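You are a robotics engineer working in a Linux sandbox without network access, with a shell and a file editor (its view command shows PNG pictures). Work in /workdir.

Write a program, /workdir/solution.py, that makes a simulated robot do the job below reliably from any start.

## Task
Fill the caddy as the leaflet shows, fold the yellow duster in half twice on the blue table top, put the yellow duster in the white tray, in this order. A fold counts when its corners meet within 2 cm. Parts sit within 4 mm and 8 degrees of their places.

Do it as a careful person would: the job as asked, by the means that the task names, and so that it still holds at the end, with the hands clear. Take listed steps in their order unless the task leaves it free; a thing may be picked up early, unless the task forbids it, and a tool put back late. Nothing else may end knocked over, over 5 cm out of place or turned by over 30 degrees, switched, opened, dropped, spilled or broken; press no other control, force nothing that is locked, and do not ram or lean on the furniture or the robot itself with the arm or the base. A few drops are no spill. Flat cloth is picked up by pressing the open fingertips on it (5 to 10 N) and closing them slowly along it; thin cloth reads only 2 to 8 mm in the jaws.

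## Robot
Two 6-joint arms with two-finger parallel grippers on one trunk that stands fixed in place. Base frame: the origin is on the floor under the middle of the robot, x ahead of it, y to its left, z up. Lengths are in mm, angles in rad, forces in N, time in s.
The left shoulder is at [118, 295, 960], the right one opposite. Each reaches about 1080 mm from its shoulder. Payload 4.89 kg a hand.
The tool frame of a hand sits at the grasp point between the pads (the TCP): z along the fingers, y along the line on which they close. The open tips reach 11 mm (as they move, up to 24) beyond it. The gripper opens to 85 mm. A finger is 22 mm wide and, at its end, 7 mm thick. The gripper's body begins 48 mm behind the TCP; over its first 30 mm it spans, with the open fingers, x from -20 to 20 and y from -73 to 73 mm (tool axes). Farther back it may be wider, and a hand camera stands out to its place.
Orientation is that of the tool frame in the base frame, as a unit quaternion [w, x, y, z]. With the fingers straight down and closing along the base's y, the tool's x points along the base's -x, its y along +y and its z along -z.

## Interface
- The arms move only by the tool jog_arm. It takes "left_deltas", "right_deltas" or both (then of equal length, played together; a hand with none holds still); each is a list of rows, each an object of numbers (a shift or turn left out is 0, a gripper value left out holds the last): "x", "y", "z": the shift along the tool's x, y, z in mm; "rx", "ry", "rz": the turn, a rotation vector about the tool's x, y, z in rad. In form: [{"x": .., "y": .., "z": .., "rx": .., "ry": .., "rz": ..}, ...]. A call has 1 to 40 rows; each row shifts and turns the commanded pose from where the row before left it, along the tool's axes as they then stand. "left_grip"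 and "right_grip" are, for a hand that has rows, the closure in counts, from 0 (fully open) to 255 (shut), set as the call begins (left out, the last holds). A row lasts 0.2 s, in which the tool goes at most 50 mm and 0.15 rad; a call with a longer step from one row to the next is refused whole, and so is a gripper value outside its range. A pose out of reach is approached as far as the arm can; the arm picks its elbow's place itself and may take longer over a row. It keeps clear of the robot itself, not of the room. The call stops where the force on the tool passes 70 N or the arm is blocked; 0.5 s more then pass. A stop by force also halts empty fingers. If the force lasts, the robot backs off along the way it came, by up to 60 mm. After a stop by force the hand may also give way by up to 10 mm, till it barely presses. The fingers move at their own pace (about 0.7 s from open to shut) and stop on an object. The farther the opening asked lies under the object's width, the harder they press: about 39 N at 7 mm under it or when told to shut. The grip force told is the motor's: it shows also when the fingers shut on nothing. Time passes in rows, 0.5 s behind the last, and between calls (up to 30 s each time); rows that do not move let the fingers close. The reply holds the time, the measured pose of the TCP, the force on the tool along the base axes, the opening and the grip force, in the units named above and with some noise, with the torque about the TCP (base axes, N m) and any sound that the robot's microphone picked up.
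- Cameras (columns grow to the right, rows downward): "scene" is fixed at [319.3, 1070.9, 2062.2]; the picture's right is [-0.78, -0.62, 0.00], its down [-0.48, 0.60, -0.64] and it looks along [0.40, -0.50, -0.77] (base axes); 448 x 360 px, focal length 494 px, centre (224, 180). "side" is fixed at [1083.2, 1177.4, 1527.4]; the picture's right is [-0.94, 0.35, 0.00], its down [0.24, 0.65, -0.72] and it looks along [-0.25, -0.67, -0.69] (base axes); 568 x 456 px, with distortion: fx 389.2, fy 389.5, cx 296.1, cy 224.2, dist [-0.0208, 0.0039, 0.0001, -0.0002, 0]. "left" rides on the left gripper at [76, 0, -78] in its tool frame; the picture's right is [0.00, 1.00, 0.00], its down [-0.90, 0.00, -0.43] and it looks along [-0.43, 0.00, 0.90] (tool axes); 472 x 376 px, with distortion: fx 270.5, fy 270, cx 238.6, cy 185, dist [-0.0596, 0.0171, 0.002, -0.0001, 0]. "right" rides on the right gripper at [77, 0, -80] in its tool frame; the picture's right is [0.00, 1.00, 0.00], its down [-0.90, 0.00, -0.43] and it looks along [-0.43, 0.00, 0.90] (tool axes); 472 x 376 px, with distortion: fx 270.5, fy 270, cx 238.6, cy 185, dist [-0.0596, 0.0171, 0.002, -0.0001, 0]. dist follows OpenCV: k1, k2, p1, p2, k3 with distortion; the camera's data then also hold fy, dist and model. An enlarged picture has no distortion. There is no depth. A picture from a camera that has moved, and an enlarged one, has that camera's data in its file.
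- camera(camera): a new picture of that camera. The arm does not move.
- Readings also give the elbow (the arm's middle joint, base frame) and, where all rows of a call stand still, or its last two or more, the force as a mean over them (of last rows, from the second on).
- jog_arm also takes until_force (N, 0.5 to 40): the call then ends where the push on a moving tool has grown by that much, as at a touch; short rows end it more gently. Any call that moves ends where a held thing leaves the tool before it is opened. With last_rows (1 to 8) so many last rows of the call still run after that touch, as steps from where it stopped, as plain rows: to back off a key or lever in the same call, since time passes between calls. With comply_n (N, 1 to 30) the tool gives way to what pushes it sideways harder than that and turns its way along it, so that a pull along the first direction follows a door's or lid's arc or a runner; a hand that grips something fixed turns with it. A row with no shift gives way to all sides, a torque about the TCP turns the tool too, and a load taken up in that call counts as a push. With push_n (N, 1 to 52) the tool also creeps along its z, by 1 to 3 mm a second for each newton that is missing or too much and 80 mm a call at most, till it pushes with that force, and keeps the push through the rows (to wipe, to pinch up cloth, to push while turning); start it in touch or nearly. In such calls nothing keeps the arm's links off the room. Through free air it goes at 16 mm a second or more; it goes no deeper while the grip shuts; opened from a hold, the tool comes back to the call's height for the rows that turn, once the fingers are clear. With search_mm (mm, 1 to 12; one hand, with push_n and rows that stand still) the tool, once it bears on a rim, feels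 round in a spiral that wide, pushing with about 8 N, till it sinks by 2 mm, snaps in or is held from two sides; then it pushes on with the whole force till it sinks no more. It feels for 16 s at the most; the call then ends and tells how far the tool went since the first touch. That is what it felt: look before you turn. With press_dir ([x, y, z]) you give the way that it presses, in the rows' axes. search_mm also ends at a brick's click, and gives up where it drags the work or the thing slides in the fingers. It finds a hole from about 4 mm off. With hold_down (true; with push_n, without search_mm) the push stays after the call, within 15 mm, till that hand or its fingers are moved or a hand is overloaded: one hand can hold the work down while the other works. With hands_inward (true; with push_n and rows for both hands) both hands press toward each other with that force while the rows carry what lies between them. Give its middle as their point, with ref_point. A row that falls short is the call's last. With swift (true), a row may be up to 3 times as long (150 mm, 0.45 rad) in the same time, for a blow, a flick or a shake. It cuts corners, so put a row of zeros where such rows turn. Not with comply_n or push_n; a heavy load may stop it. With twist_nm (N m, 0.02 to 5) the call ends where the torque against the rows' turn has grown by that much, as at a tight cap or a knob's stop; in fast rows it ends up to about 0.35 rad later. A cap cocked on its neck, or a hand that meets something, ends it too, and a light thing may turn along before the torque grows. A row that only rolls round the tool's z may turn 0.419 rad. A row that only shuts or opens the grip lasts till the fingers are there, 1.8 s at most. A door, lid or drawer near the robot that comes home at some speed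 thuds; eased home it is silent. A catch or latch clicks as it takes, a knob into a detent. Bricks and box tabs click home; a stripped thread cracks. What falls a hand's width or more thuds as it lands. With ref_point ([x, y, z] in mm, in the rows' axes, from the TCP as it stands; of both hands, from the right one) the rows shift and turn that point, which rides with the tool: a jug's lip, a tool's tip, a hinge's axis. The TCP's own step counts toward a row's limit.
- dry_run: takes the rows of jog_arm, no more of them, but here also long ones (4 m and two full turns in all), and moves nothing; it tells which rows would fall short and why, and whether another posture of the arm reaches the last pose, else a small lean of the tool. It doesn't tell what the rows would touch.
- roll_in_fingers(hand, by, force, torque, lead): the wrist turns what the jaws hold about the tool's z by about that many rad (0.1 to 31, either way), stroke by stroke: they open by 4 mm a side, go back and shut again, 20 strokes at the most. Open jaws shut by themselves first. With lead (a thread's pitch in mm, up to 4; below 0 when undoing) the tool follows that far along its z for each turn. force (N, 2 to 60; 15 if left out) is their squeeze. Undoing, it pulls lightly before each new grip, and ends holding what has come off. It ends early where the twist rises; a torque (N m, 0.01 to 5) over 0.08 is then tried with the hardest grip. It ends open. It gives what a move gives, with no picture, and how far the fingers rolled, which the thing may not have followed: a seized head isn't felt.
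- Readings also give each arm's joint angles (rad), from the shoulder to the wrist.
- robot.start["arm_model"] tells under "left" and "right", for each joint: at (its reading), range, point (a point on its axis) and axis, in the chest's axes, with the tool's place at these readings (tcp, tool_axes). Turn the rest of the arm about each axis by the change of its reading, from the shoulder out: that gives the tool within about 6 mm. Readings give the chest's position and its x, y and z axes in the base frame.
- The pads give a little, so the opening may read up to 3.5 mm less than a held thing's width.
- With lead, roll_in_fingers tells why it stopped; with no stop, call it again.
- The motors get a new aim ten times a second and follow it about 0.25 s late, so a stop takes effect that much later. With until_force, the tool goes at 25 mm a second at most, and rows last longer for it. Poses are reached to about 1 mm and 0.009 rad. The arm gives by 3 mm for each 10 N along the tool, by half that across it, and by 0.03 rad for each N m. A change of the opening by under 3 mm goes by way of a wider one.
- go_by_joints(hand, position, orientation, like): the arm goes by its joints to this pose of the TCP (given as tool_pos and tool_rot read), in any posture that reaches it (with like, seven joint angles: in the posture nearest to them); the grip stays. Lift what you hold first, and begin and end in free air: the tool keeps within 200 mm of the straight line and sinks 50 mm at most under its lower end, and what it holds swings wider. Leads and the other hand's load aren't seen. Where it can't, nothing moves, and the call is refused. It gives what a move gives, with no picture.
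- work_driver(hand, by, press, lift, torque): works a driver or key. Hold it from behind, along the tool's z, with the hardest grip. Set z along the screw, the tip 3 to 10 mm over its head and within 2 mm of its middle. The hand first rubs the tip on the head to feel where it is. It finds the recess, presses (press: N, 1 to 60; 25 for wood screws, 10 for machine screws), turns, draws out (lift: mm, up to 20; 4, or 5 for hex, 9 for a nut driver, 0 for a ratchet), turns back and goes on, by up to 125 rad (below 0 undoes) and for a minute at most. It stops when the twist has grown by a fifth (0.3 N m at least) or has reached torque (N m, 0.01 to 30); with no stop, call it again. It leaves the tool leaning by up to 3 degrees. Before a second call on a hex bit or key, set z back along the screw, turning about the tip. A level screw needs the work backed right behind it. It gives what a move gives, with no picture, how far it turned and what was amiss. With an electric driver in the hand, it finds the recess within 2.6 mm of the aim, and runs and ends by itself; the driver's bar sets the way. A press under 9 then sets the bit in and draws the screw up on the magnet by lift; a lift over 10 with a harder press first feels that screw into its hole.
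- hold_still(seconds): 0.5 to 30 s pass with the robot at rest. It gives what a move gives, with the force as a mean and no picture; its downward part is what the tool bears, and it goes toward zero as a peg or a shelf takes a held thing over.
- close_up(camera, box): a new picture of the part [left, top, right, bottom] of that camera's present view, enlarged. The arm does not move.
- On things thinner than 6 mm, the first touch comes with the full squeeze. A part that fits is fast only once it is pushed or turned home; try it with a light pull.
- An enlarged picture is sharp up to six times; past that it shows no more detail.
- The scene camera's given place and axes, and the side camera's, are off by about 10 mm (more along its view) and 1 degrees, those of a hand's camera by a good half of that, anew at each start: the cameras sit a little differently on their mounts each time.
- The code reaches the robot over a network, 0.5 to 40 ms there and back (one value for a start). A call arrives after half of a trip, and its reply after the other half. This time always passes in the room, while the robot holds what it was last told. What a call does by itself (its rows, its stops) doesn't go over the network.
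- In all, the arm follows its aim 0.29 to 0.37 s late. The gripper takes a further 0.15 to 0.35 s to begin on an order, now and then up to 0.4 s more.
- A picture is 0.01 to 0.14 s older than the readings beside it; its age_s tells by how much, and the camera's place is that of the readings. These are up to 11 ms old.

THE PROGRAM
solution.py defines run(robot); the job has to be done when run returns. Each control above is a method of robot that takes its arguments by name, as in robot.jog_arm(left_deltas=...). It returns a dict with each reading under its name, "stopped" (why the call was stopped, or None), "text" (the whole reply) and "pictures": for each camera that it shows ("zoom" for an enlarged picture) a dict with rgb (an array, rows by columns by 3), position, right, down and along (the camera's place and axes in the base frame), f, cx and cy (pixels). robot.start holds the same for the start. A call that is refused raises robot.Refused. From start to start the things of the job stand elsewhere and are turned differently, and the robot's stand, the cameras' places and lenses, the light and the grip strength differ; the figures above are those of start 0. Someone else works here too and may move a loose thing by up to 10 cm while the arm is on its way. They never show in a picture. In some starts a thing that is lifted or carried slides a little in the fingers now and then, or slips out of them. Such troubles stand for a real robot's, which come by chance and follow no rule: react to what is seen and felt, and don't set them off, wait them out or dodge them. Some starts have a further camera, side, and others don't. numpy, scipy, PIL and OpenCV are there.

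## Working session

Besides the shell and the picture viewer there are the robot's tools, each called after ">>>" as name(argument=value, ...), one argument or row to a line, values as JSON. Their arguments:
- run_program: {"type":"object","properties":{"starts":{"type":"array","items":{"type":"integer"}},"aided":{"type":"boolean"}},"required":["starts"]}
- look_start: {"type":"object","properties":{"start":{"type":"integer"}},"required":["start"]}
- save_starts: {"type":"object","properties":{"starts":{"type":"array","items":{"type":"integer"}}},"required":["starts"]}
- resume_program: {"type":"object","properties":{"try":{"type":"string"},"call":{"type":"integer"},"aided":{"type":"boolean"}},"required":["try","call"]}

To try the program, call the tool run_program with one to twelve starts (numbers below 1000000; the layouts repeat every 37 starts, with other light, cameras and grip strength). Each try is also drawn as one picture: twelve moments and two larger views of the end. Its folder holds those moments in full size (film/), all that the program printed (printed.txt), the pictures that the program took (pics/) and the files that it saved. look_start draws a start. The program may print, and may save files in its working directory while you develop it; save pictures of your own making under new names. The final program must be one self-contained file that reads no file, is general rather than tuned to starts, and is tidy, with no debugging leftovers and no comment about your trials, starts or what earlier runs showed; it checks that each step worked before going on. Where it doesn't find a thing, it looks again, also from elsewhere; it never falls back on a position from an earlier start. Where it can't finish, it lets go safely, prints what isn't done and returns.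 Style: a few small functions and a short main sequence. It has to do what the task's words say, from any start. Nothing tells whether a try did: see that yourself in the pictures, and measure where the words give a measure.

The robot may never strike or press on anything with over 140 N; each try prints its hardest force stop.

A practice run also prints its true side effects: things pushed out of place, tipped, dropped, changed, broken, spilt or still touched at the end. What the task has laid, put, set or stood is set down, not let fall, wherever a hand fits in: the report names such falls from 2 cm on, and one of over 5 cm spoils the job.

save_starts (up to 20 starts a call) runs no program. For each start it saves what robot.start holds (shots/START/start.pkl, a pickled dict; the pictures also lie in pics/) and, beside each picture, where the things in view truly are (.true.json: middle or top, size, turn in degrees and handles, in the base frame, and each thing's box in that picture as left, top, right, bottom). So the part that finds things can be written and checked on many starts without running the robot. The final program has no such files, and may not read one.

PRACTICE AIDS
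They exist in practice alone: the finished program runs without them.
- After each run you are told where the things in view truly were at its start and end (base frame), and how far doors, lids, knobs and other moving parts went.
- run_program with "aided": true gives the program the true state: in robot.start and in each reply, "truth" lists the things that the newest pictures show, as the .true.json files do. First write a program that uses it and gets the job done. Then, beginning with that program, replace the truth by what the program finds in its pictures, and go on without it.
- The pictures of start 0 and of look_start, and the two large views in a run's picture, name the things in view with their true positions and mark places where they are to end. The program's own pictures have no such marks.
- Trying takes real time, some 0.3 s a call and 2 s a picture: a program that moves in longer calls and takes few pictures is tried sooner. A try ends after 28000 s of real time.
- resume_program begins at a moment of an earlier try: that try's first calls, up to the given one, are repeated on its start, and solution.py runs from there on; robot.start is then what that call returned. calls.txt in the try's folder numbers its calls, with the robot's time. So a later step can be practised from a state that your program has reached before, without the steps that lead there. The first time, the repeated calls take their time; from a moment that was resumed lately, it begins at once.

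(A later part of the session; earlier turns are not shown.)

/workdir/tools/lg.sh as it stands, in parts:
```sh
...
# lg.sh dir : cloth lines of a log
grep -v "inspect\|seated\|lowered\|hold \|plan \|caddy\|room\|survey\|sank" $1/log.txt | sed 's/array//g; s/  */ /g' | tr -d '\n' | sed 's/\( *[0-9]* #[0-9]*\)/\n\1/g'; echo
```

```bash
cd /workdir; cat src/50_room.py src/60_parts.py
```

```text
# ---------------------------------------------------------------- the table and the big things on it

TABLE_HEIGHT = 740
TABLE_HALF, BOARD_HALF, TRAY_HALF = np.array([310, 600]), np.array([150, 110]), np.array([110, 110])
BOARD_HEIGHT, TRAY_HEIGHT = 9, 22


class Chart:
    """Square cells on a level rectangle round a pose."""

    def __init__(self, T, half, cell):
        self.pose, self.cell, self.count = T, cell, np.ceil(np.divide(half, cell)).astype(int)
        self.shape = tuple(2 * self.count + 1)
        self.own = grid(*(cell * np.arange(-n, n + 1) for n in self.count), [0]).reshape(self.shape + (3,))
        self.points = carry(T, self.own)

    def read(self, image, points):
        return sample(image, (local(self.pose, points)[..., :2] / self.cell + self.count)[..., ::-1])

    def share(self, views, image_of):
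        """For each cell, the mean of the views' images there, and the number of views that see it."""
        total = seen = 0
        for view in views:
            pixels = view.project(self.points)
            total, seen = total + sample(image_of(view) * view.clear, pixels), seen + sample(view.clear, pixels)
        return total / np.maximum(seen, 0.01), seen

    def best_match(self, evidence, pattern, radius, yaws):
        """The pose at which a pattern, a function of points in its own frame, agrees best with the evidence."""
        patch = Chart(np.eye(4), (radius, radius), self.cell).own
        found = []
        for yaw in yaws:
            kernel = pattern(local(pose(turn=yaw * Z), patch)).astype(np.float32)
            match = cv2.filter2D(np.float32(evidence), -1, kernel / np.abs(kernel).sum(), borderType=cv2.BORDER_CONSTANT)
            found.append((match.max(), yaw, np.unravel_index(match.argmax(), match.shape)))
        quality, yaw, cell = max(found)
        return self.pose @ pose(self.own[cell], yaw * Z), quality


def outside(points, half):
    """How far points lie outside of a rectangle round the origin; negative inside."""
    return np.max(np.abs(points[..., :2]) - half, axis=-1)


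def find_rectangle(views, colour, half, chart):
    """The pose of a rectangle of this colour on the chart, and how well it matches."""
    def pattern(points):
        distance = outside(points, half) / chart.cell
        return np.interp(distance, (-0.5, 0.5, 4, 5), (1, -0.5, -0.5, 0))

    share, _ = chart.share(views, lambda view: view.shows[colour])
    return chart.best_match(share, pattern, norm(half) + 5 * chart.cell, np.radians(np.arange(-90, 90, 2)))


def locate(views, colour, half, chart):
    """The pose of a level rectangle of this colour, fitted to its edges."""
    T, match = find_rectangle(views, colour, half, chart)
    if match < 0.2:
        raise Trouble(f"no {colour} rectangle was found")
    outline = Shape((0, *half, colour), (0.01, *half, colour))
    return fit_edges(outline, facing_away(T), views, (20, 20, 12, 6, 3), (9, 9, 0, 0, 0, 0.03))[0]


def facing_away(T):
    """The same level rectangle, with its x axis pointing away from the robot."""
    return T if axis(T, 0) @ at(T) > 0 else T @ pose(turn=np.pi * Z)


def blobs(mask):
    """The mask's connected pieces, largest first."""
    labels, _ = ndimage.label(mask)
    return (labels == k + 1 for k in np.argsort(-np.bincount(labels.ravel())[1:]))


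def box(T, half, depth):
    """The corners of a box whose top is centred on T."""
    return carry(T, grid([-half[0], half[0]], [-half[1], half[1]], [0, -depth]))


def depth_in(mask):
    """For each cell of the mask, the distance in cells to the nearest cell outside of it."""
    return cv2.distanceTransform(np.uint8(mask), cv2.DIST_L2, 5)


def wide_pieces(mask, radius):
    """What is wider than twice the radius in the mask, with its corners."""
    core = depth_in(mask) > radius
    return ndimage.binary_propagation(core, mask=mask & (depth_in(~core) < 3 * radius))


def duster_pixels(view):
    yellow = ndimage.binary_fill_holes(view.shows["yellow"] & (view.clear > 0))
    return wide_pieces(yellow, 22 / view.pixel_size(view.on_plane(view.centre, TABLE_HEIGHT)))


def find_caddy(view, table):
    """The pose of the caddy's top, told by its dark holes, and how well they match."""
    rims = cKDTree(CADDY.points)

    def pattern(points):
        distance, k = rims.query(points)
        return np.clip(dot(points - CADDY.points[k], CADDY.outward[k]) / 2, -1, 1) * (distance < 7)

    chart = Chart(shifted(table, (BOARD_HEIGHT + CADDY.height) * Z), TABLE_HALF, 2)
    red, _ = chart.share([view], lambda view: view.rgb[..., 0])
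    warm, _ = chart.share([view], lambda view: view.shows["wood"] | view.shows["orange"])
    contrast = (red - ndimage.gaussian_filter(red, 6)) * (ndimage.uniform_filter(warm, 9) > 0.6)
    return chart.best_match(contrast, pattern, 110, np.radians(np.arange(-180, 180, 4)))


class Room:
    """Where the table and the big things on it are."""

    def __init__(self, table):
        self.table, self.chart, self.fine = table, Chart(table, TABLE_HALF + 100, 4), Chart(table, TABLE_HALF + 100, 1.2)
        self.board = self.caddy = self.tray = self.bay = None
        self.clutter = self.duster = np.zeros(self.chart.shape, bool)

    def on(self, points, *things):
        """Whether the points lie over one of these things."""
        halves = {"table": TABLE_HALF, "board": BOARD_HALF, "caddy": CADDY.half, "tray": TRAY_HALF}
        return np.any([outside(local(getattr(self, name), points), halves[name]) < 0 for name in things], axis=0)

    def ground(self, points):
        """The height of the table, the board or the caddy under the points."""
        heights = np.full(points.shape[:-1], at(self.table)[2])
        for name in ("board", "caddy"):
            heights[self.on(points, name)] = at(getattr(self, name))[2]
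        return heights

    def map_duster(self, views):
        share, seen = self.chart.share(views, duster_pixels)
        self.duster = np.where(seen > 0.5, share > 0.6, self.duster) & self.on(self.chart.points, "table")

    def map_clutter(self, views):
        """Mark all else that hides the table top; the wall behind counts too."""
        points = self.chart.points
        hidden = self.chart.share(views, lambda view: view.shows["table"])[0] < 0.3
        hidden &= self.on(points, "table") | (self.chart.own[..., 0] > 0)
        known = ndimage.binary_dilation(self.on(points, "board", "tray") | self.duster, iterations=4)
        self.clutter = wide_pieces(hidden & ~known, 35 / self.chart.cell)

    def weigh(self, view):
        """Note for each colour how much each pixel speaks for a part of that colour."""
        seen = view.on_plane(grid(*map(np.arange, view.size)).reshape(*view.size, 2).swapaxes(0, 1), at(self.table)[2])
        caddy = view.outline(box(self.caddy, CADDY.half, CADDY.height), 2)
        wood = view.shows["wood"] & (caddy | view.outline(box(self.board, BOARD_HALF, BOARD_HEIGHT), 2))
        free = (view.clear > 0) & ~(caddy & view.shows["brown"])
        bare = free & (outside(local(self.table, seen), TABLE_HALF) < -10)
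        bare &= self.chart.read(self.clutter | self.duster, seen) == 0
        bare &= ~view.outline(box(self.tray, TRAY_HALF, TRAY_HEIGHT), 3)
        bare &= ~ndimage.binary_dilation(duster_pixels(view), iterations=2)
        bare &= np.abs(outside(local(self.board, seen), BOARD_HALF + 4)) > 6 * view.shows["black"] - 1
        against = np.where(view.shows["table"], -1, np.where(wood, -0.5, -0.2)) * bare
        view.evidence = {colour: np.float32(np.where(shows & ~wood, free if colour in ("pink", "blue") else bare, against))
                         for colour, shows in view.shows.items()}


# ---------------------------------------------------------------- finding the parts

RESTING = pose(turn=np.pi / 2 * np.array([0 * Z, Y, 2 * X, X]))
ANY_WAY, FLAT = (4, 4, 4, 0.15, 0.15, 0.15), (4, 4, 4, 0, 0, 0.15)
PLAINEST_FIRST = ("blue", "pink", "yellow", "black", "orange", "white", "brass")
DICE = np.random.default_rng(0)


def agreement(shape, poses, views, count=300):
    """For each pose, how much the pictures' colours speak for the shape being there; about 1 at best."""
    points, total = np.float32(carry(poses, shape.skin[:count])), 0
    for view in views:
        sight = np.einsum("nij,ni->nj", poses[:, :3, :3], unit(at(view.camera) - at(poses)))
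        facing, pixels = np.maximum(sight @ shape.normals[:count].T, 0), view.project(points)
        for colour in set(shape.colours):
            own = shape.colours[:count] == colour
            total = total + dot(facing[:, own], sample(view.evidence[colour], pixels[:, own]))
    return total * 4 / count / len(views)


def laid_down(room, shape, middles, turns):
    """Poses of the shape with these middles and turns that touch the ground, and how far their low sides gape."""
    poses = pose(middles) @ turns @ pose(-Z * shape.height / 2)
    points = carry(poses, np.r_[shape.corners[::4 if shape.round else 1], shape.skin[:40]])
    gaps = np.sort(points[..., 2] - room.ground(points), axis=1)
    poses[:, 2, 3] -= gaps[:, 0]
    return poses, gaps[:, 7] - gaps[:, 0]


def likely_poses(room, shape, views, spots):
    """For each way of lying or standing, the pose near one of the spots that the colours speak for most."""
    for rest in RESTING[:3 if shape.round else 4]:
        middles, count = spots[DICE.integers(len(spots), size=1200)], 40
        turns = pose(turn=DICE.uniform(-np.pi, np.pi, (len(middles), 1)) * Z) @ rest
        for spread in (1, 0.7, 0.5, 0.3, 0.15, 0):
            poses, gapes = laid_down(room, shape, middles, turns)
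            scores = agreement(shape, poses, views, count) - 0.01 * gapes
            best = np.argsort(-scores)[np.arange(200) % int(4 + 26 * spread)]
            jitter = spread * DICE.normal(size=(len(best), 6)) * (np.arange(len(best)) >= 30)[:, None]
            middles = middles[best] + 6 * jitter[:, :3]
            turns, count = pose(turn=jitter[:, 3:] * [0.15, 0.15, 0.4]) @ turns[best], 150
        yield poses[scores.argmax()]


def squared(shape, T):
    """The nearest pose in which the shape stands or lies flat, about the same middle."""
    up = T[2, :3].copy()
    flat = up * [1, 1, 0] if shape.round and abs(up[2]) < 0.7 else up * (np.abs(up) == np.abs(up).max())
    return T @ pose(Z * shape.height / 2, np.cross(unit(flat), up)) @ pose(-Z * shape.height / 2)


def fitted(room, shape, T, views, flat=False):
    """The pose fitted to the edges, after a score for it and the share of edges found."""
    T, freedom = (squared(shape, T), FLAT) if flat else (T, ANY_WAY)
    T, edges = fit_edges(shape, T, views, (6, 4, 3, 2, 1.5), freedom, ground=room.ground)
    points = carry(T, np.r_[shape.corners, shape.skin[:200]])
    afloat = np.min(points[:, 2] - room.ground(points))
    likely = (0.6 + 0.4 * np.exp(-(afloat / 4) ** 2)) * (0.85 if shape.ends_differ and T[2, 2] < -0.5 else 1)
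    return likely * (1.07 if flat else 1) * edges * max(agreement(shape, T[None], views)[0], 0) ** 0.2, edges, T


def best_fit(room, shape, views, poses, retries):
    """The best fit of the shape from these poses, and from shaken and reversed copies of the best so far."""
    best = max((fitted(room, shape, T, views, flat) for T in poses for flat in (False, True)), key=lambda fit: fit[0])
    for k in range(retries):
        turn = pose(turn=DICE.normal(size=3) * 0.15) @ shifted(best[2], -at(best[2])) @ pose(turn=np.pi * X * (k % 5 == 0))
        middle = carry(best[2], [Z * shape.height / 2]) + DICE.normal(size=3) * 2.5
        fit = fitted(room, shape, laid_down(room, shape, middle, turn)[0][0], views, k % 2)
        best = max(best, fit, key=lambda fit: fit[0])
    return best


def search(room, part, views):
    """Fits of the part at the spots that show its colour most, best first."""
    chart, fits = Chart(room.table, TABLE_HALF + 15, 3), []
    chart.points[..., 2] = room.ground(chart.points) + 14
    share, seen = chart.share(views, lambda view: view.evidence[part.shape.colours[0]])
    share = ndimage.gaussian_filter(np.maximum(share, 0) * np.minimum(seen, 2), 5 / chart.cell)
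    share[room.chart.read(depth_in(~room.clutter), chart.points) < 3] = 0
    while len(fits) < 5 and share.max() > 0.12 and all(fit[0] < 0.33 for fit in fits):
        peak = chart.points[np.unravel_index(share.argmax(), share.shape)]
        distance = norm(chart.points - peak)
        seeing = [view for view in views if sample(view.clear, view.project(peak[None]))[0] > 0] or views
        poses = likely_poses(room, part.shape, seeing, chart.points[distance < 10 + part.shape.height / 3])
        fits.append(best_fit(room, part.shape, seeing, poses, 2))
        share[np.minimum(distance, norm(chart.points - middle_of(part, fits[-1][2])) - 5) < 30] = 0
    return sorted(fits, key=lambda fit: -fit[0])


def middle_of(part, T=None):
    return carry(part.pose if T is None else T, [Z * part.shape.height / 2])[0]


def explain(view, part):
    """Let the part's pixels no longer speak for or against other parts."""
    pixels = view.outline(carry(part.pose, part.shape.corners), 1)
    for image in view.evidence.values():
        image[pixels] = 0
```

```bash
cd /workdir; for s in 272 259 292 275 285 262 288 291; do echo "$s: $(grep -c 'see_duster\|sees' runs/051_start$s/log.txt) $(grep 'CADDY DONE' runs/051_start$s/log.txt | cut -c1-60) $(tail -1 runs/051_start$s/log.txt | cut -c1-60)"; done; grep -n -i "blocked" runs/051_start278/log.txt | head -3; grep -n -i blocked runs/051_start278/calls.txt | head -3; ls runs/051_start278 runs/051_start278/film; cat tools/cases.py tools/calls.py
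```

```text
272: 0   619 #425 CADDY DONE [] grease po:[-1.9 -0.2 -0.5]/0(0)   980 #600 end, cpu 95.50
259: 0   647 #414 CADDY DONE []  1116 #651 end, cpu 90.14
292: 0   476 #310 CADDY DONE [] oil bottl:[ 1.1 -1.6 -0.3]/0(0) gra  1084 #605 end, cpu 86.23
275: 0   511 #343 CADDY DONE []  1004 #590 end, cpu 91.66
285: 0   540 #367 CADDY DONE []  1478 #829 end, cpu 99.09
262: 0   436 #294 CADDY DONE [] grease po:[1.  2.6 0.5]/0(0) wheel    934 #542 end, cpu 68.79
288: 0   400 #275 CADDY DONE []  1706 #898 end, cpu 114.30
291: 0   781 #530 CADDY DONE ['the wheel gauge is not in the caddy'  1146 #706 end, cpu 126.38
17:  258 #169   stop: stopped in row 2 (left hand): the arm was blocked (forearm on something outside); the commanded pose is now th
18:  258 #169 !! a move stopped in row 2 (left hand): the arm was blocked (forearm on something outside); the commanded pose is now the measured one
22:  320 #205   stop: stopped in row 2 (left hand): the arm was blocked (forearm on something outside); the commanded pose is now th
runs/051_start278:
calls.txt
film
film.png
log.txt
pics
printed.txt
rec.pkl
solution.py

runs/051_start278/film:
00_0s.png
01_52s.png
02_114s.png
03_165s.png
04_238s.png
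05_381s.png
06_542s.png
07_839s.png
08_981s.png
09_1151s.png
10_1419s.png
11_1655s.png
"""Case(S, dir): room and arm after explore (cached), views and truth at any call."""
import sys,os; sys.path.insert(0,'/workdir/tools')
from replay import *
class Case:
    def __init__(s,S,d,fresh=False):
        s.S,s.d=S,trydir(d); s.name=s.d.split('start')[-1]; s.R=records(s.d); f=s.d+'/room.pkl'
        rb=Replay(s.d); s.readings=dict(rb.start); arms=[S.Arm(rb,n,s.readings) for n in ('left','right')]
        if fresh or not os.path.exists(f):
            table=S.find_table(rb,arms); main,helper=sorted(arms,key=lambda a:S.norm(a.shoulder-S.at(table))); S.park(helper)
            room=S.explore(main,table)
            pickle.dump((main.name,main.mount_error,main.balance,{k:v for k,v in room.__dict__.items() if k not in('chart','fine')}),open(f,'wb'))
        name,me,bal,rd=pickle.load(open(f,'rb'))
        s.arm,s.helper=arms if name=='left' else arms[::-1]; s.arm.mount_error,s.arm.balance=me,bal
        s.room=S.Room(rd['table']); s.room.__dict__.update(rd)
    def goto(s,k):
        for n,kw,r in s.R[:k+1]: s.readings.update({a:b for a,b in r.items() if a!='pictures'})
    def view(s,k):
        s.goto(k); p=list(decode(s.R[k][2])['pictures'].values())[0]; return s.S.View(p,s.arm)
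    def pictured(s,a,b): return [k for k in range(a,min(b+1,len(s.R))) if s.R[k][2].get('pictures')]
    def truth(s,k):
        T={}
        for n,kw,r in s.R[:k+1]:
            for t in r.get('truth') or []: T[t['name']]=t
        return T
    def log(s): return [(int(l.split('#')[1].split()[0]),l.split('#')[1].split(None,1)[1].strip()) for l in open(s.d+'/log.txt') if ' #' in l]
def part(S,word): return [p for p in S.PARTS if word in p.name][0]
"""calls.py start a b : readings of calls a..b in the table frame"""
import sys; sys.path.insert(0,'/workdir/tools')
from cases import *
from data import *
S=build(); use(S,globals()); np.set_printoptions(suppress=True,precision=1,linewidth=220)
def table_of(R):
    for n,k,r in R:
        for t in r.get('truth') or []:
            if t['name']=='blue table top': return facing_away(pose(t['top'],np.radians(t['yaw']+90)*Z))
if __name__=='__main__':
  n=sys.argv[1]; d=trydir(int(n)) if '_' not in n else '/workdir/runs/'+n.replace('_','_start')
  R=records(d); T=table_of(R)
  for k in range(int(sys.argv[2]),int(sys.argv[3])+1):
    name,kw,r=R[k]
    if 'left_tool_pos' not in r or name in('camera','close_up'): continue
    s=''
    for a in ('left','right'):
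        if a+'_deltas' in kw or name!='jog_arm':
            P=pose(r[a+'_tool_pos'],Rotation.from_quat(np.roll(r[a+'_tool_rot'],-1)).as_rotvec()); w=r[a+'_grip_width']
            s+=' %s tip%s w%.1f g%.0f F%s'%(a[0],local(T,carry(P,[finger_tip(w)*Z])[0]),w,r[a+'_gripper_force'],np.array(r[a+'_ft_force']))
    print(k,'%.1f'%r['time_s'],{q.replace('_deltas',''):v for q,v in kw.items() if q!='press_dir'},s,(r.get('stopped') or '')[:25])
```

```bash
cd /workdir; sed -n '/CADDY DONE/,$p' runs/051_start288/log.txt | cut -c1-170 | grep -v "^ *[0-9.]* *after\|stage" | head -90
```

```text
  400 #275 CADDY DONE []
  409 #282 SEE 0.24 [167. 217.] [125 149 195 243] cuts [21  1  0 55] rag 54  [-115,-30,1 -71,-97,23 -238,-59,1 -243,31,1] 
  409 #283  way lay_as_triangle lr [-240,18 -78,-93] [19,111 -267,-175] lean [[0, 0], [0, 0]]
  425 #289  w 1.8/39 1.5/36
  435 #292  span 404
  459 #303 SEE 0.49 [311. 322.] [322 311 322 311] cuts [  3 215  15   7] rag 214 TRI [-286,108,2 -267,-188,25 -268,113,4 32,102,1] 
  459 #304  way lay_as_sheet lr [-283,78 -263,-182] [55,98 55,-162] lean [[0, 0], [0, 16]]
  480 #311  w 2.4/7 2.5/39
  486 #314  span 222
  509 #325 SEE 0.79 [271. 345.] [270 330 267 299] cuts [ 1  3 17  4] rag 37  [52,99,15 70,-137,1 -263,-94,1 -254,101,18] [306 237 336 196]
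  509 #326  way lay_as_sheet lr [-251,-138 2,-153] [55,109 55,-173] lean [[7, 0], [7, 14]]
  525 #332  w 2.7/38 1.9/39
  530 #335  span 238
  558 #347 SEE 0.73 [266. 332.] [298 228 328 268] cuts [9 0 8 9] rag 29  [-215,-215,1 -14,-214,17 -43,115,4 -211,111,1] [326 202 331 168]
  558 #348  way lay_as_sheet lr [-204,93 -211,-189] [55,109 55,-173] lean [[0, 0], [0, 14]]
  575 #354  w 1.8/39 2.4/38
  580 #357  span 281
  606 #368 SEE 1.01 [334. 335.] [329 331 330 333] cuts [3 5 5 4] rag 5  F0 [32,-197,15 -291,-195,4 -292,139,1 26,122,17] [319 323 334 319]
  606 #369  way pat_corners l [-280,-179] [-279,-177] lean [[0, 0]]
  614 #374  way pat_corners l [24,-182] [23,-180] lean [[29, 10]]
  622 #379  way pat_corners l [21,119] [20,118] lean [[0, 0]]
  629 #384  way pat_corners l [-281,123] [-280,122] lean [[0, 0]]
  646 #395 SEE 1.02 [334. 338.] [329 329 330 335] cuts [1 5 5 4] rag 7  F0 [40,-198,11 -291,-196,2 -292,139,1 31,125,16] [323 331 335 324]
  646 #396  way fold lr [-130,113 -128,-171] [-125,113 -125,-177] lean [[0, 22], [0, 22]]
  680 #411 !! the fingers took [2.3 9.6] mm of the duster
  698 #421 SEE 0.92 [304. 341.] [329 295 329 305] cuts [3 3 6 4] rag 6  [22,-200,10 -279,-192,2 -270,144,2 14,127,16] [327 301 336 285]
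  698 #422  way lay_as_sheet lr [-262,118 -267,-165] [55,109 55,-173] lean [[0, 0], [0, 14]]
  714 #428  w 2.4/39 2.3/38
  719 #431  span 282
  744 #442 SEE 1.02 [335. 337.] [330 330 334 333] cuts [ 3  1 12  3] rag 11  F0 [-271,-218,1 55,-196,14 36,135,15 -288,117,1] [335 327 332 325]
  744 #443  way pat_corners l [-259,-201] [-258,-199] lean [[0, 0]]
  752 #448  way pat_corners l [43,-182] [41,-181] lean [[37, 16]]
  760 #453  way pat_corners l [32,119] [31,118] lean [[0, 0]]
  767 #458  way pat_corners l [-273,104] [-271,103] lean [[0, 0]]
  785 #469 SEE 1.03 [336. 337.] [333 332 332 333] cuts [ 3  1 10  2] rag 10  F0 [-271,-218,1 61,-197,11 45,137,8 -288,117,1] [335 333 334 334]
  785 #470  way fold lr [-121,103 -107,-183] [-125,114 -125,-178] lean [[0, 22], [0, 22]]
  809 #479  w 2.4/11 2.5/11
  838 #491 SEE 0.51 [167. 344.] [163 333 166 341] cuts [10  3  0  1] rag 10  [-260,-212,6 -272,-202,2 -275,135,1 -273,123,3] GAPS 12 15 
  838 #492  way fetch l [-260,102] [33,125] lean [[0, 0]]
  852 #497  w 2.2/9
  877 #509 SEE 0.40 [187. 384.] [384 187 384 187] cuts [ 31  49  93 102] rag 102  [-135,27,4 -153,-162,2 -172,37,31 41,124,1] 
  877 #510  way lay_as_triangle lr [29,131 -172,-148] [19,111 -267,-175] lean [[0, 0], [0, 0]]
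  894 #516  w 2.4/38 2.3/39
  900 #519  span 368
  924 #530 SEE 0.51 [240. 407.] [407 240 407 240] cuts [ 12   3 131 138] rag 138 TRI [-265,59,1 -235,-169,1 -239,141,1 21,88,3] 
  924 #531  way lay_as_sheet lr [27,87 -218,95] [55,98 55,-162] lean [[0, 0], [14, 14]]
  947 #538  w 6.5/22 2.3/38
  953 #541  span 222
  979 #553 SEE 0.61 [288. 292.] [265 263 250 236] cuts [ 6 21 22  1] rag 37 TRI [-161,-62,3 -165,-221,11 33,-185,7 58,68,16] [255 159 201 254]
  979 #554  way lay_as_sheet lr [78,72 -161,6] [55,98 55,-162] lean [[14, 0], [7, 14]]
 1002 #561  w 2.5/39 2.9/38
 1008 #564  span 260
 1038 #576 SEE 0.57 [261. 293.] [177 270 257 295] cuts [8 2 2 7] rag 32 TRI [-1,-163,2 -115,-240,1 -177,4,1 39,89,19] 
 1038 #577  way fetch l [-173,38] [33,125] lean [[0, 0]]
 1049 #582  w 2.1/39
 1073 #594 SEE 0.27 [137. 318.] [318 137 318 137] cuts [28 30 63 34] rag 63  [-126,-85,1 -142,11,16 23,122,14 -146,9,12] 
 1073 #595  way lay_as_triangle lr [49,125 -186,-47] [19,111 -267,-175] lean [[0, 0], [0, 0]]
 1090 #601  w 2.9/39 2.7/38
 1096 #604  span 329
 1119 #615 SEE 0.34 [146. 409.] [409 146 409 146] cuts [43  8 96 62] rag 95  [-307,-158,16 -228,2,14 -26,100,18 -233,-7,8] 
 1119 #616  way fetch l [-304,-156] [33,125] lean [[0, 0]]
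 1130 #621  w 1.5/38
 1157 #633 SEE 0.39 [173. 414.] [414 173 414 173] cuts [51 58 86 73] rag 85  [69,141,9 -116,75,13 -173,-166,1 -128,-43,11] 
 1157 #634  way lay_as_triangle lr [60,131 -195,-169] [19,111 -267,-175] lean [[0, 0], [0, 0]]
 1172 #640  w 1.6/39 2.2/38
 1177 #643  span 404
 1199 #654 SEE 0.59 [237. 441.] [441 237 441 237] cuts [ 16   9 144 132] rag 143 TRI [44,114,11 -243,65,8 -260,-172,1 -249,105,18] [293 291 238 278]
 1199 #655  way lay_as_sheet lr [32,106 -222,134] [55,98 55,-162] lean [[0, 0], [7, 14]]
 1223 #662  w 2.0/39 1.9/38
 1228 #665  span 215
 1255 #677 SEE 0.80 [305. 315.] [308 276 284 305] cuts [8 5 2 8] rag 22  [23,93,33 -257,104,11 -256,-172,8 33,-168,8] [262 281 276 289]
 1255 #678  way lay_as_sheet lr [-254,82 -251,-177] [55,109 55,-173] lean [[0, 0], [0, 14]]
 1270 #684  w 1.8/38 3.5/38
 1276 #687  span 245
 1302 #698 SEE 0.90 [301. 338.] [323 291 329 301] cuts [6 3 1 2] rag 9  [-304,111,8 33,117,1 47,-155,5 -283,-160,1] [272 337 272 330]
 1302 #699  way lay_as_sheet lr [4,104 -279,101] [55,109 55,-173] lean [[0, 0], [0, 14]]
 1322 #705  w 2.9/5 1.7/38
 1327 #708  span 281
 1356 #720 SEE 1.00 [334. 335.] [320 329 335 330] cuts [2 4 4 6] rag 6  F0 [37,-190,1 32,136,16 -287,151,4 -288,-179,1] [325 326 320 330]
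 1356 #721  way pat_corners l [-277,-169] [-276,-168] lean [[0, 0]]
 1364 #726  way pat_corners l [24,-169] [23,-167] lean [[22, 10]]
 1371 #731  way pat_corners l [25,124] [23,122] lean [[0, 0]]
 1379 #736  way pat_corners l [-276,137] [-274,136] lean [[0, 0]]
 1396 #747 SEE 1.01 [335. 336.] [322 333 335 324] cuts [4 1 4 4] rag 6  F0 [39,-190,1 41,139,14 -287,151,3 -288,-181,1] [327 329 328 332]
 1396 #748  way fold lr [-124,122 -127,-160] [-125,112 -125,-176] lean [[0, 22], [0, 22]]
 1420 #759  w 2.5/38 2.3/38
 1448 #771 SEE 0.49 [164. 342.] [164 328 151 341] cuts [6 1 3 5] rag 5  [-254,-205,4 -266,130,1 -261,139,9 -257,-191,2] GAPS 13 14 
 1448 #772  way fetch l [-252,111] [33,125] lean [[0, 0]]
 1468 #781 !! the fingers took [0.] mm of the duster
 1481 #791 SEE 0.49 [165. 345.] [166 331 151 342] cuts [7 0 1 4] rag 6  [-256,-200,4 -265,128,1 -263,145,10 -260,-186,2] GAPS 14 19 
```

```bash
cd /workdir; for s in 272 259 292 275 285 262 291; do echo "$s: steps $(grep -c ' SEE ' runs/051_start$s/log.txt): $(grep -o 'F[12] .*' runs/051_start$s/log.txt | sed 's/\[.*\]//' | tr '\n' ';' | cut -c1-200)"; done; python3 tools/calls.py 051_278 166 170 | cut -c1-250; sed -n 10,60p runs/051_start278/log.txt | cut -c1-200
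```

```text
272: steps 8: F1  GAPS 4 8 ;F2  SPREAD 11 ;F2  SPREAD 13 ;
259: steps 10: F1  GAPS 3 5 ;F2  SPREAD 10 ;F2  SPREAD 10 ;F2  SPREAD 14 ;
292: steps 14: F1  GAPS 4 12 ;F2  SPREAD 13 ;F2  SPREAD 18 ;
275: steps 10: F1  GAPS 1 2 ;F2  SPREAD 18 ;F2  SPREAD 18 ;F2  SPREAD 18 ;
285: steps 20: F1  GAPS 8 12 ;F2  SPREAD 25 ;F2  SPREAD 17 ;
262: steps 11: F1  GAPS 2 8 ;F2  SPREAD 12 ;F2  SPREAD 12 ;
291: steps 8: F1  GAPS 3 10 ;F2  SPREAD 17 ;F2  SPREAD 23 ;
166 253.1 {'seconds': 0.5}  l tip[-246.4  352.2   90.3] w30.9 g0 F[ 0.1 -0.4  0.3] r tip[-440.4 -600.3  348.3] w85.2 g0 F[-1.4  0.4 -0.8] 
168 254.2 {'left': 2}  l tip[-246.2  352.4   91.2] w30.9 g0 F[ 0.   0.1 -0.4] 
169 258.5 {'left': 2, 'until_force': 6}  l tip[-245.7  351.8   40.9] w30.9 g0 F[ 0.4 -0.7 -0.1] stopped in row 2 (left ha
170 259.7 {'left': 1, 'left_grip': 132}  l tip[-246.6  351.9   41.4] w41.3 g0 F[-1.   0.3 -0.4] 
  178 #117 seated True ok/1(0)
  185 #123 inspect wheel gauge 2 [ 1.6 -0.8  0.1]/180(0)
  204 #135   stop: stopped in row 7 (left hand): the held thing left the tool; the commanded pose is now the measured one
  204 #135 !! a move stopped in row 7 (left hand): the held thing left the tool; the commanded pose is now the measured one
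  229 #158 survey
  243 #164 inspect wheel gauge 2 [ 1.7 -1.   0.6]/90(90)
  243 #164 plan 6.35 tilts 60 30 open 30.20 30.20
  258 #169   stop: stopped in row 2 (left hand): the arm was blocked (forearm on something outside); the commanded pose is now th
  258 #169 !! a move stopped in row 2 (left hand): the arm was blocked (forearm on something outside); the commanded pose is now the measured one
  288 #192 survey gaug:[-6.7  0.4  0.1]/81(90)
  302 #198 inspect wheel gauge 2 [ 1.8 -1.   0.2]/90(90)
  302 #198 plan 6.37 tilts 60 30 open 30.20 30.20
  320 #205   stop: stopped in row 2 (left hand): the arm was blocked (forearm on something outside); the commanded pose is now th
  320 #205 !! a move stopped in row 2 (left hand): the arm was blocked (forearm on something outside); the commanded pose is now the measured one
  349 #228 survey
  362 #234 inspect wheel gauge 2 [ 1.7 -0.9  0.6]/90(90)
  362 #234 plan 6.35 tilts 60 30 open 30.20 30.20
  380 #241   stop: stopped in row 2 (left hand): the arm was blocked (forearm on something outside); the commanded pose is now th
  380 #241 !! a move stopped in row 2 (left hand): the arm was blocked (forearm on something outside); the commanded pose is now the measured one
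  410 #264 survey gaug:[-6.1  3.3 -2.5]/98(90)
  425 #270 inspect wheel gauge 2 [ 1.5 -0.9  0.6]/90(90)
  425 #270 plan 6.37 tilts 60 30 open 30.20 30.20
  443 #277   stop: stopped in row 2 (left hand): the arm was blocked (forearm on something outside); the commanded pose is now th
  443 #277 !! a move stopped in row 2 (left hand): the arm was blocked (forearm on something outside); the commanded pose is now the measured one
  472 #300 survey
  485 #306 inspect wheel gauge 2 [ 1.8 -0.8  0.7]/90(90)
  485 #306 plan 6.35 tilts 59 30 open 30.20 30.20
  502 #313   stop: stopped in row 2 (left hand): the arm was blocked (forearm on something outside); the commanded pose is now th
  502 #313 !! a move stopped in row 2 (left hand): the arm was blocked (forearm on something outside); the commanded pose is now the measured one
  532 #336 survey gaug:[-7.5  1.2  2. ]/97(90)
  546 #342 inspect wheel gauge 2 [ 1.7 -0.8 -0.4]/90(90)
  546 #342 plan 6.73 tilts 60 30 open 30.20 30.20
  564 #349   stop: stopped in row 2 (left hand): the arm was blocked (forearm on something outside); the commanded pose is now th
  564 #349 !! a move stopped in row 2 (left hand): the arm was blocked (forearm on something outside); the commanded pose is now the measured one
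  593 #372 survey gaug:[-6.5  2.8 -0.9]/81(90)
  609 #378 inspect wheel gauge 2 [ 1.9 -0.8  0.3]/90(90)
  609 #378 plan 6.36 tilts 60 30 open 30.20 30.20
  626 #385   stop: stopped in row 2 (left hand): the arm was blocked (forearm on something outside); the commanded pose is now th
  626 #385 !! a move stopped in row 2 (left hand): the arm was blocked (forearm on something outside); the commanded pose is now the measured one
  656 #408 survey
  669 #414 inspect wheel gauge 2 [ 1.7 -0.9  1.1]/90(90)
  669 #414 plan 6.34 tilts 59 30 open 30.20 30.20
  688 #422   stop: stopped in row 2 (left hand): the arm was blocked (forearm on something outside); the commanded pose is now th
  688 #422 !! a move stopped in row 2 (left hand): the arm was blocked (forearm on something outside); the commanded pose is now the measured one
  717 #445 survey gaug:[ 507.6 -339.1   -9.5]/90(90)
  742 #460 inspect wheel gauge 2 [ 1.6 -0.9  0. ]/90(90)
  742 #460 plan 6.34 tilts 59 30 open 30.20 30.20
  760 #467   stop: stopped in row 2 (left hand): the arm was blocked (forearm on something outside); the commanded pose is now th
  760 #467 !! a move stopped in row 2 (left hand): the arm was blocked (forearm on something outside); the commanded pose is now the measured one
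  789 #490 survey gaug:[ 493.2 -336.1   -2.7]/15(90)
  802 #496 inspect graphite tube 2 ok/0(0)
```

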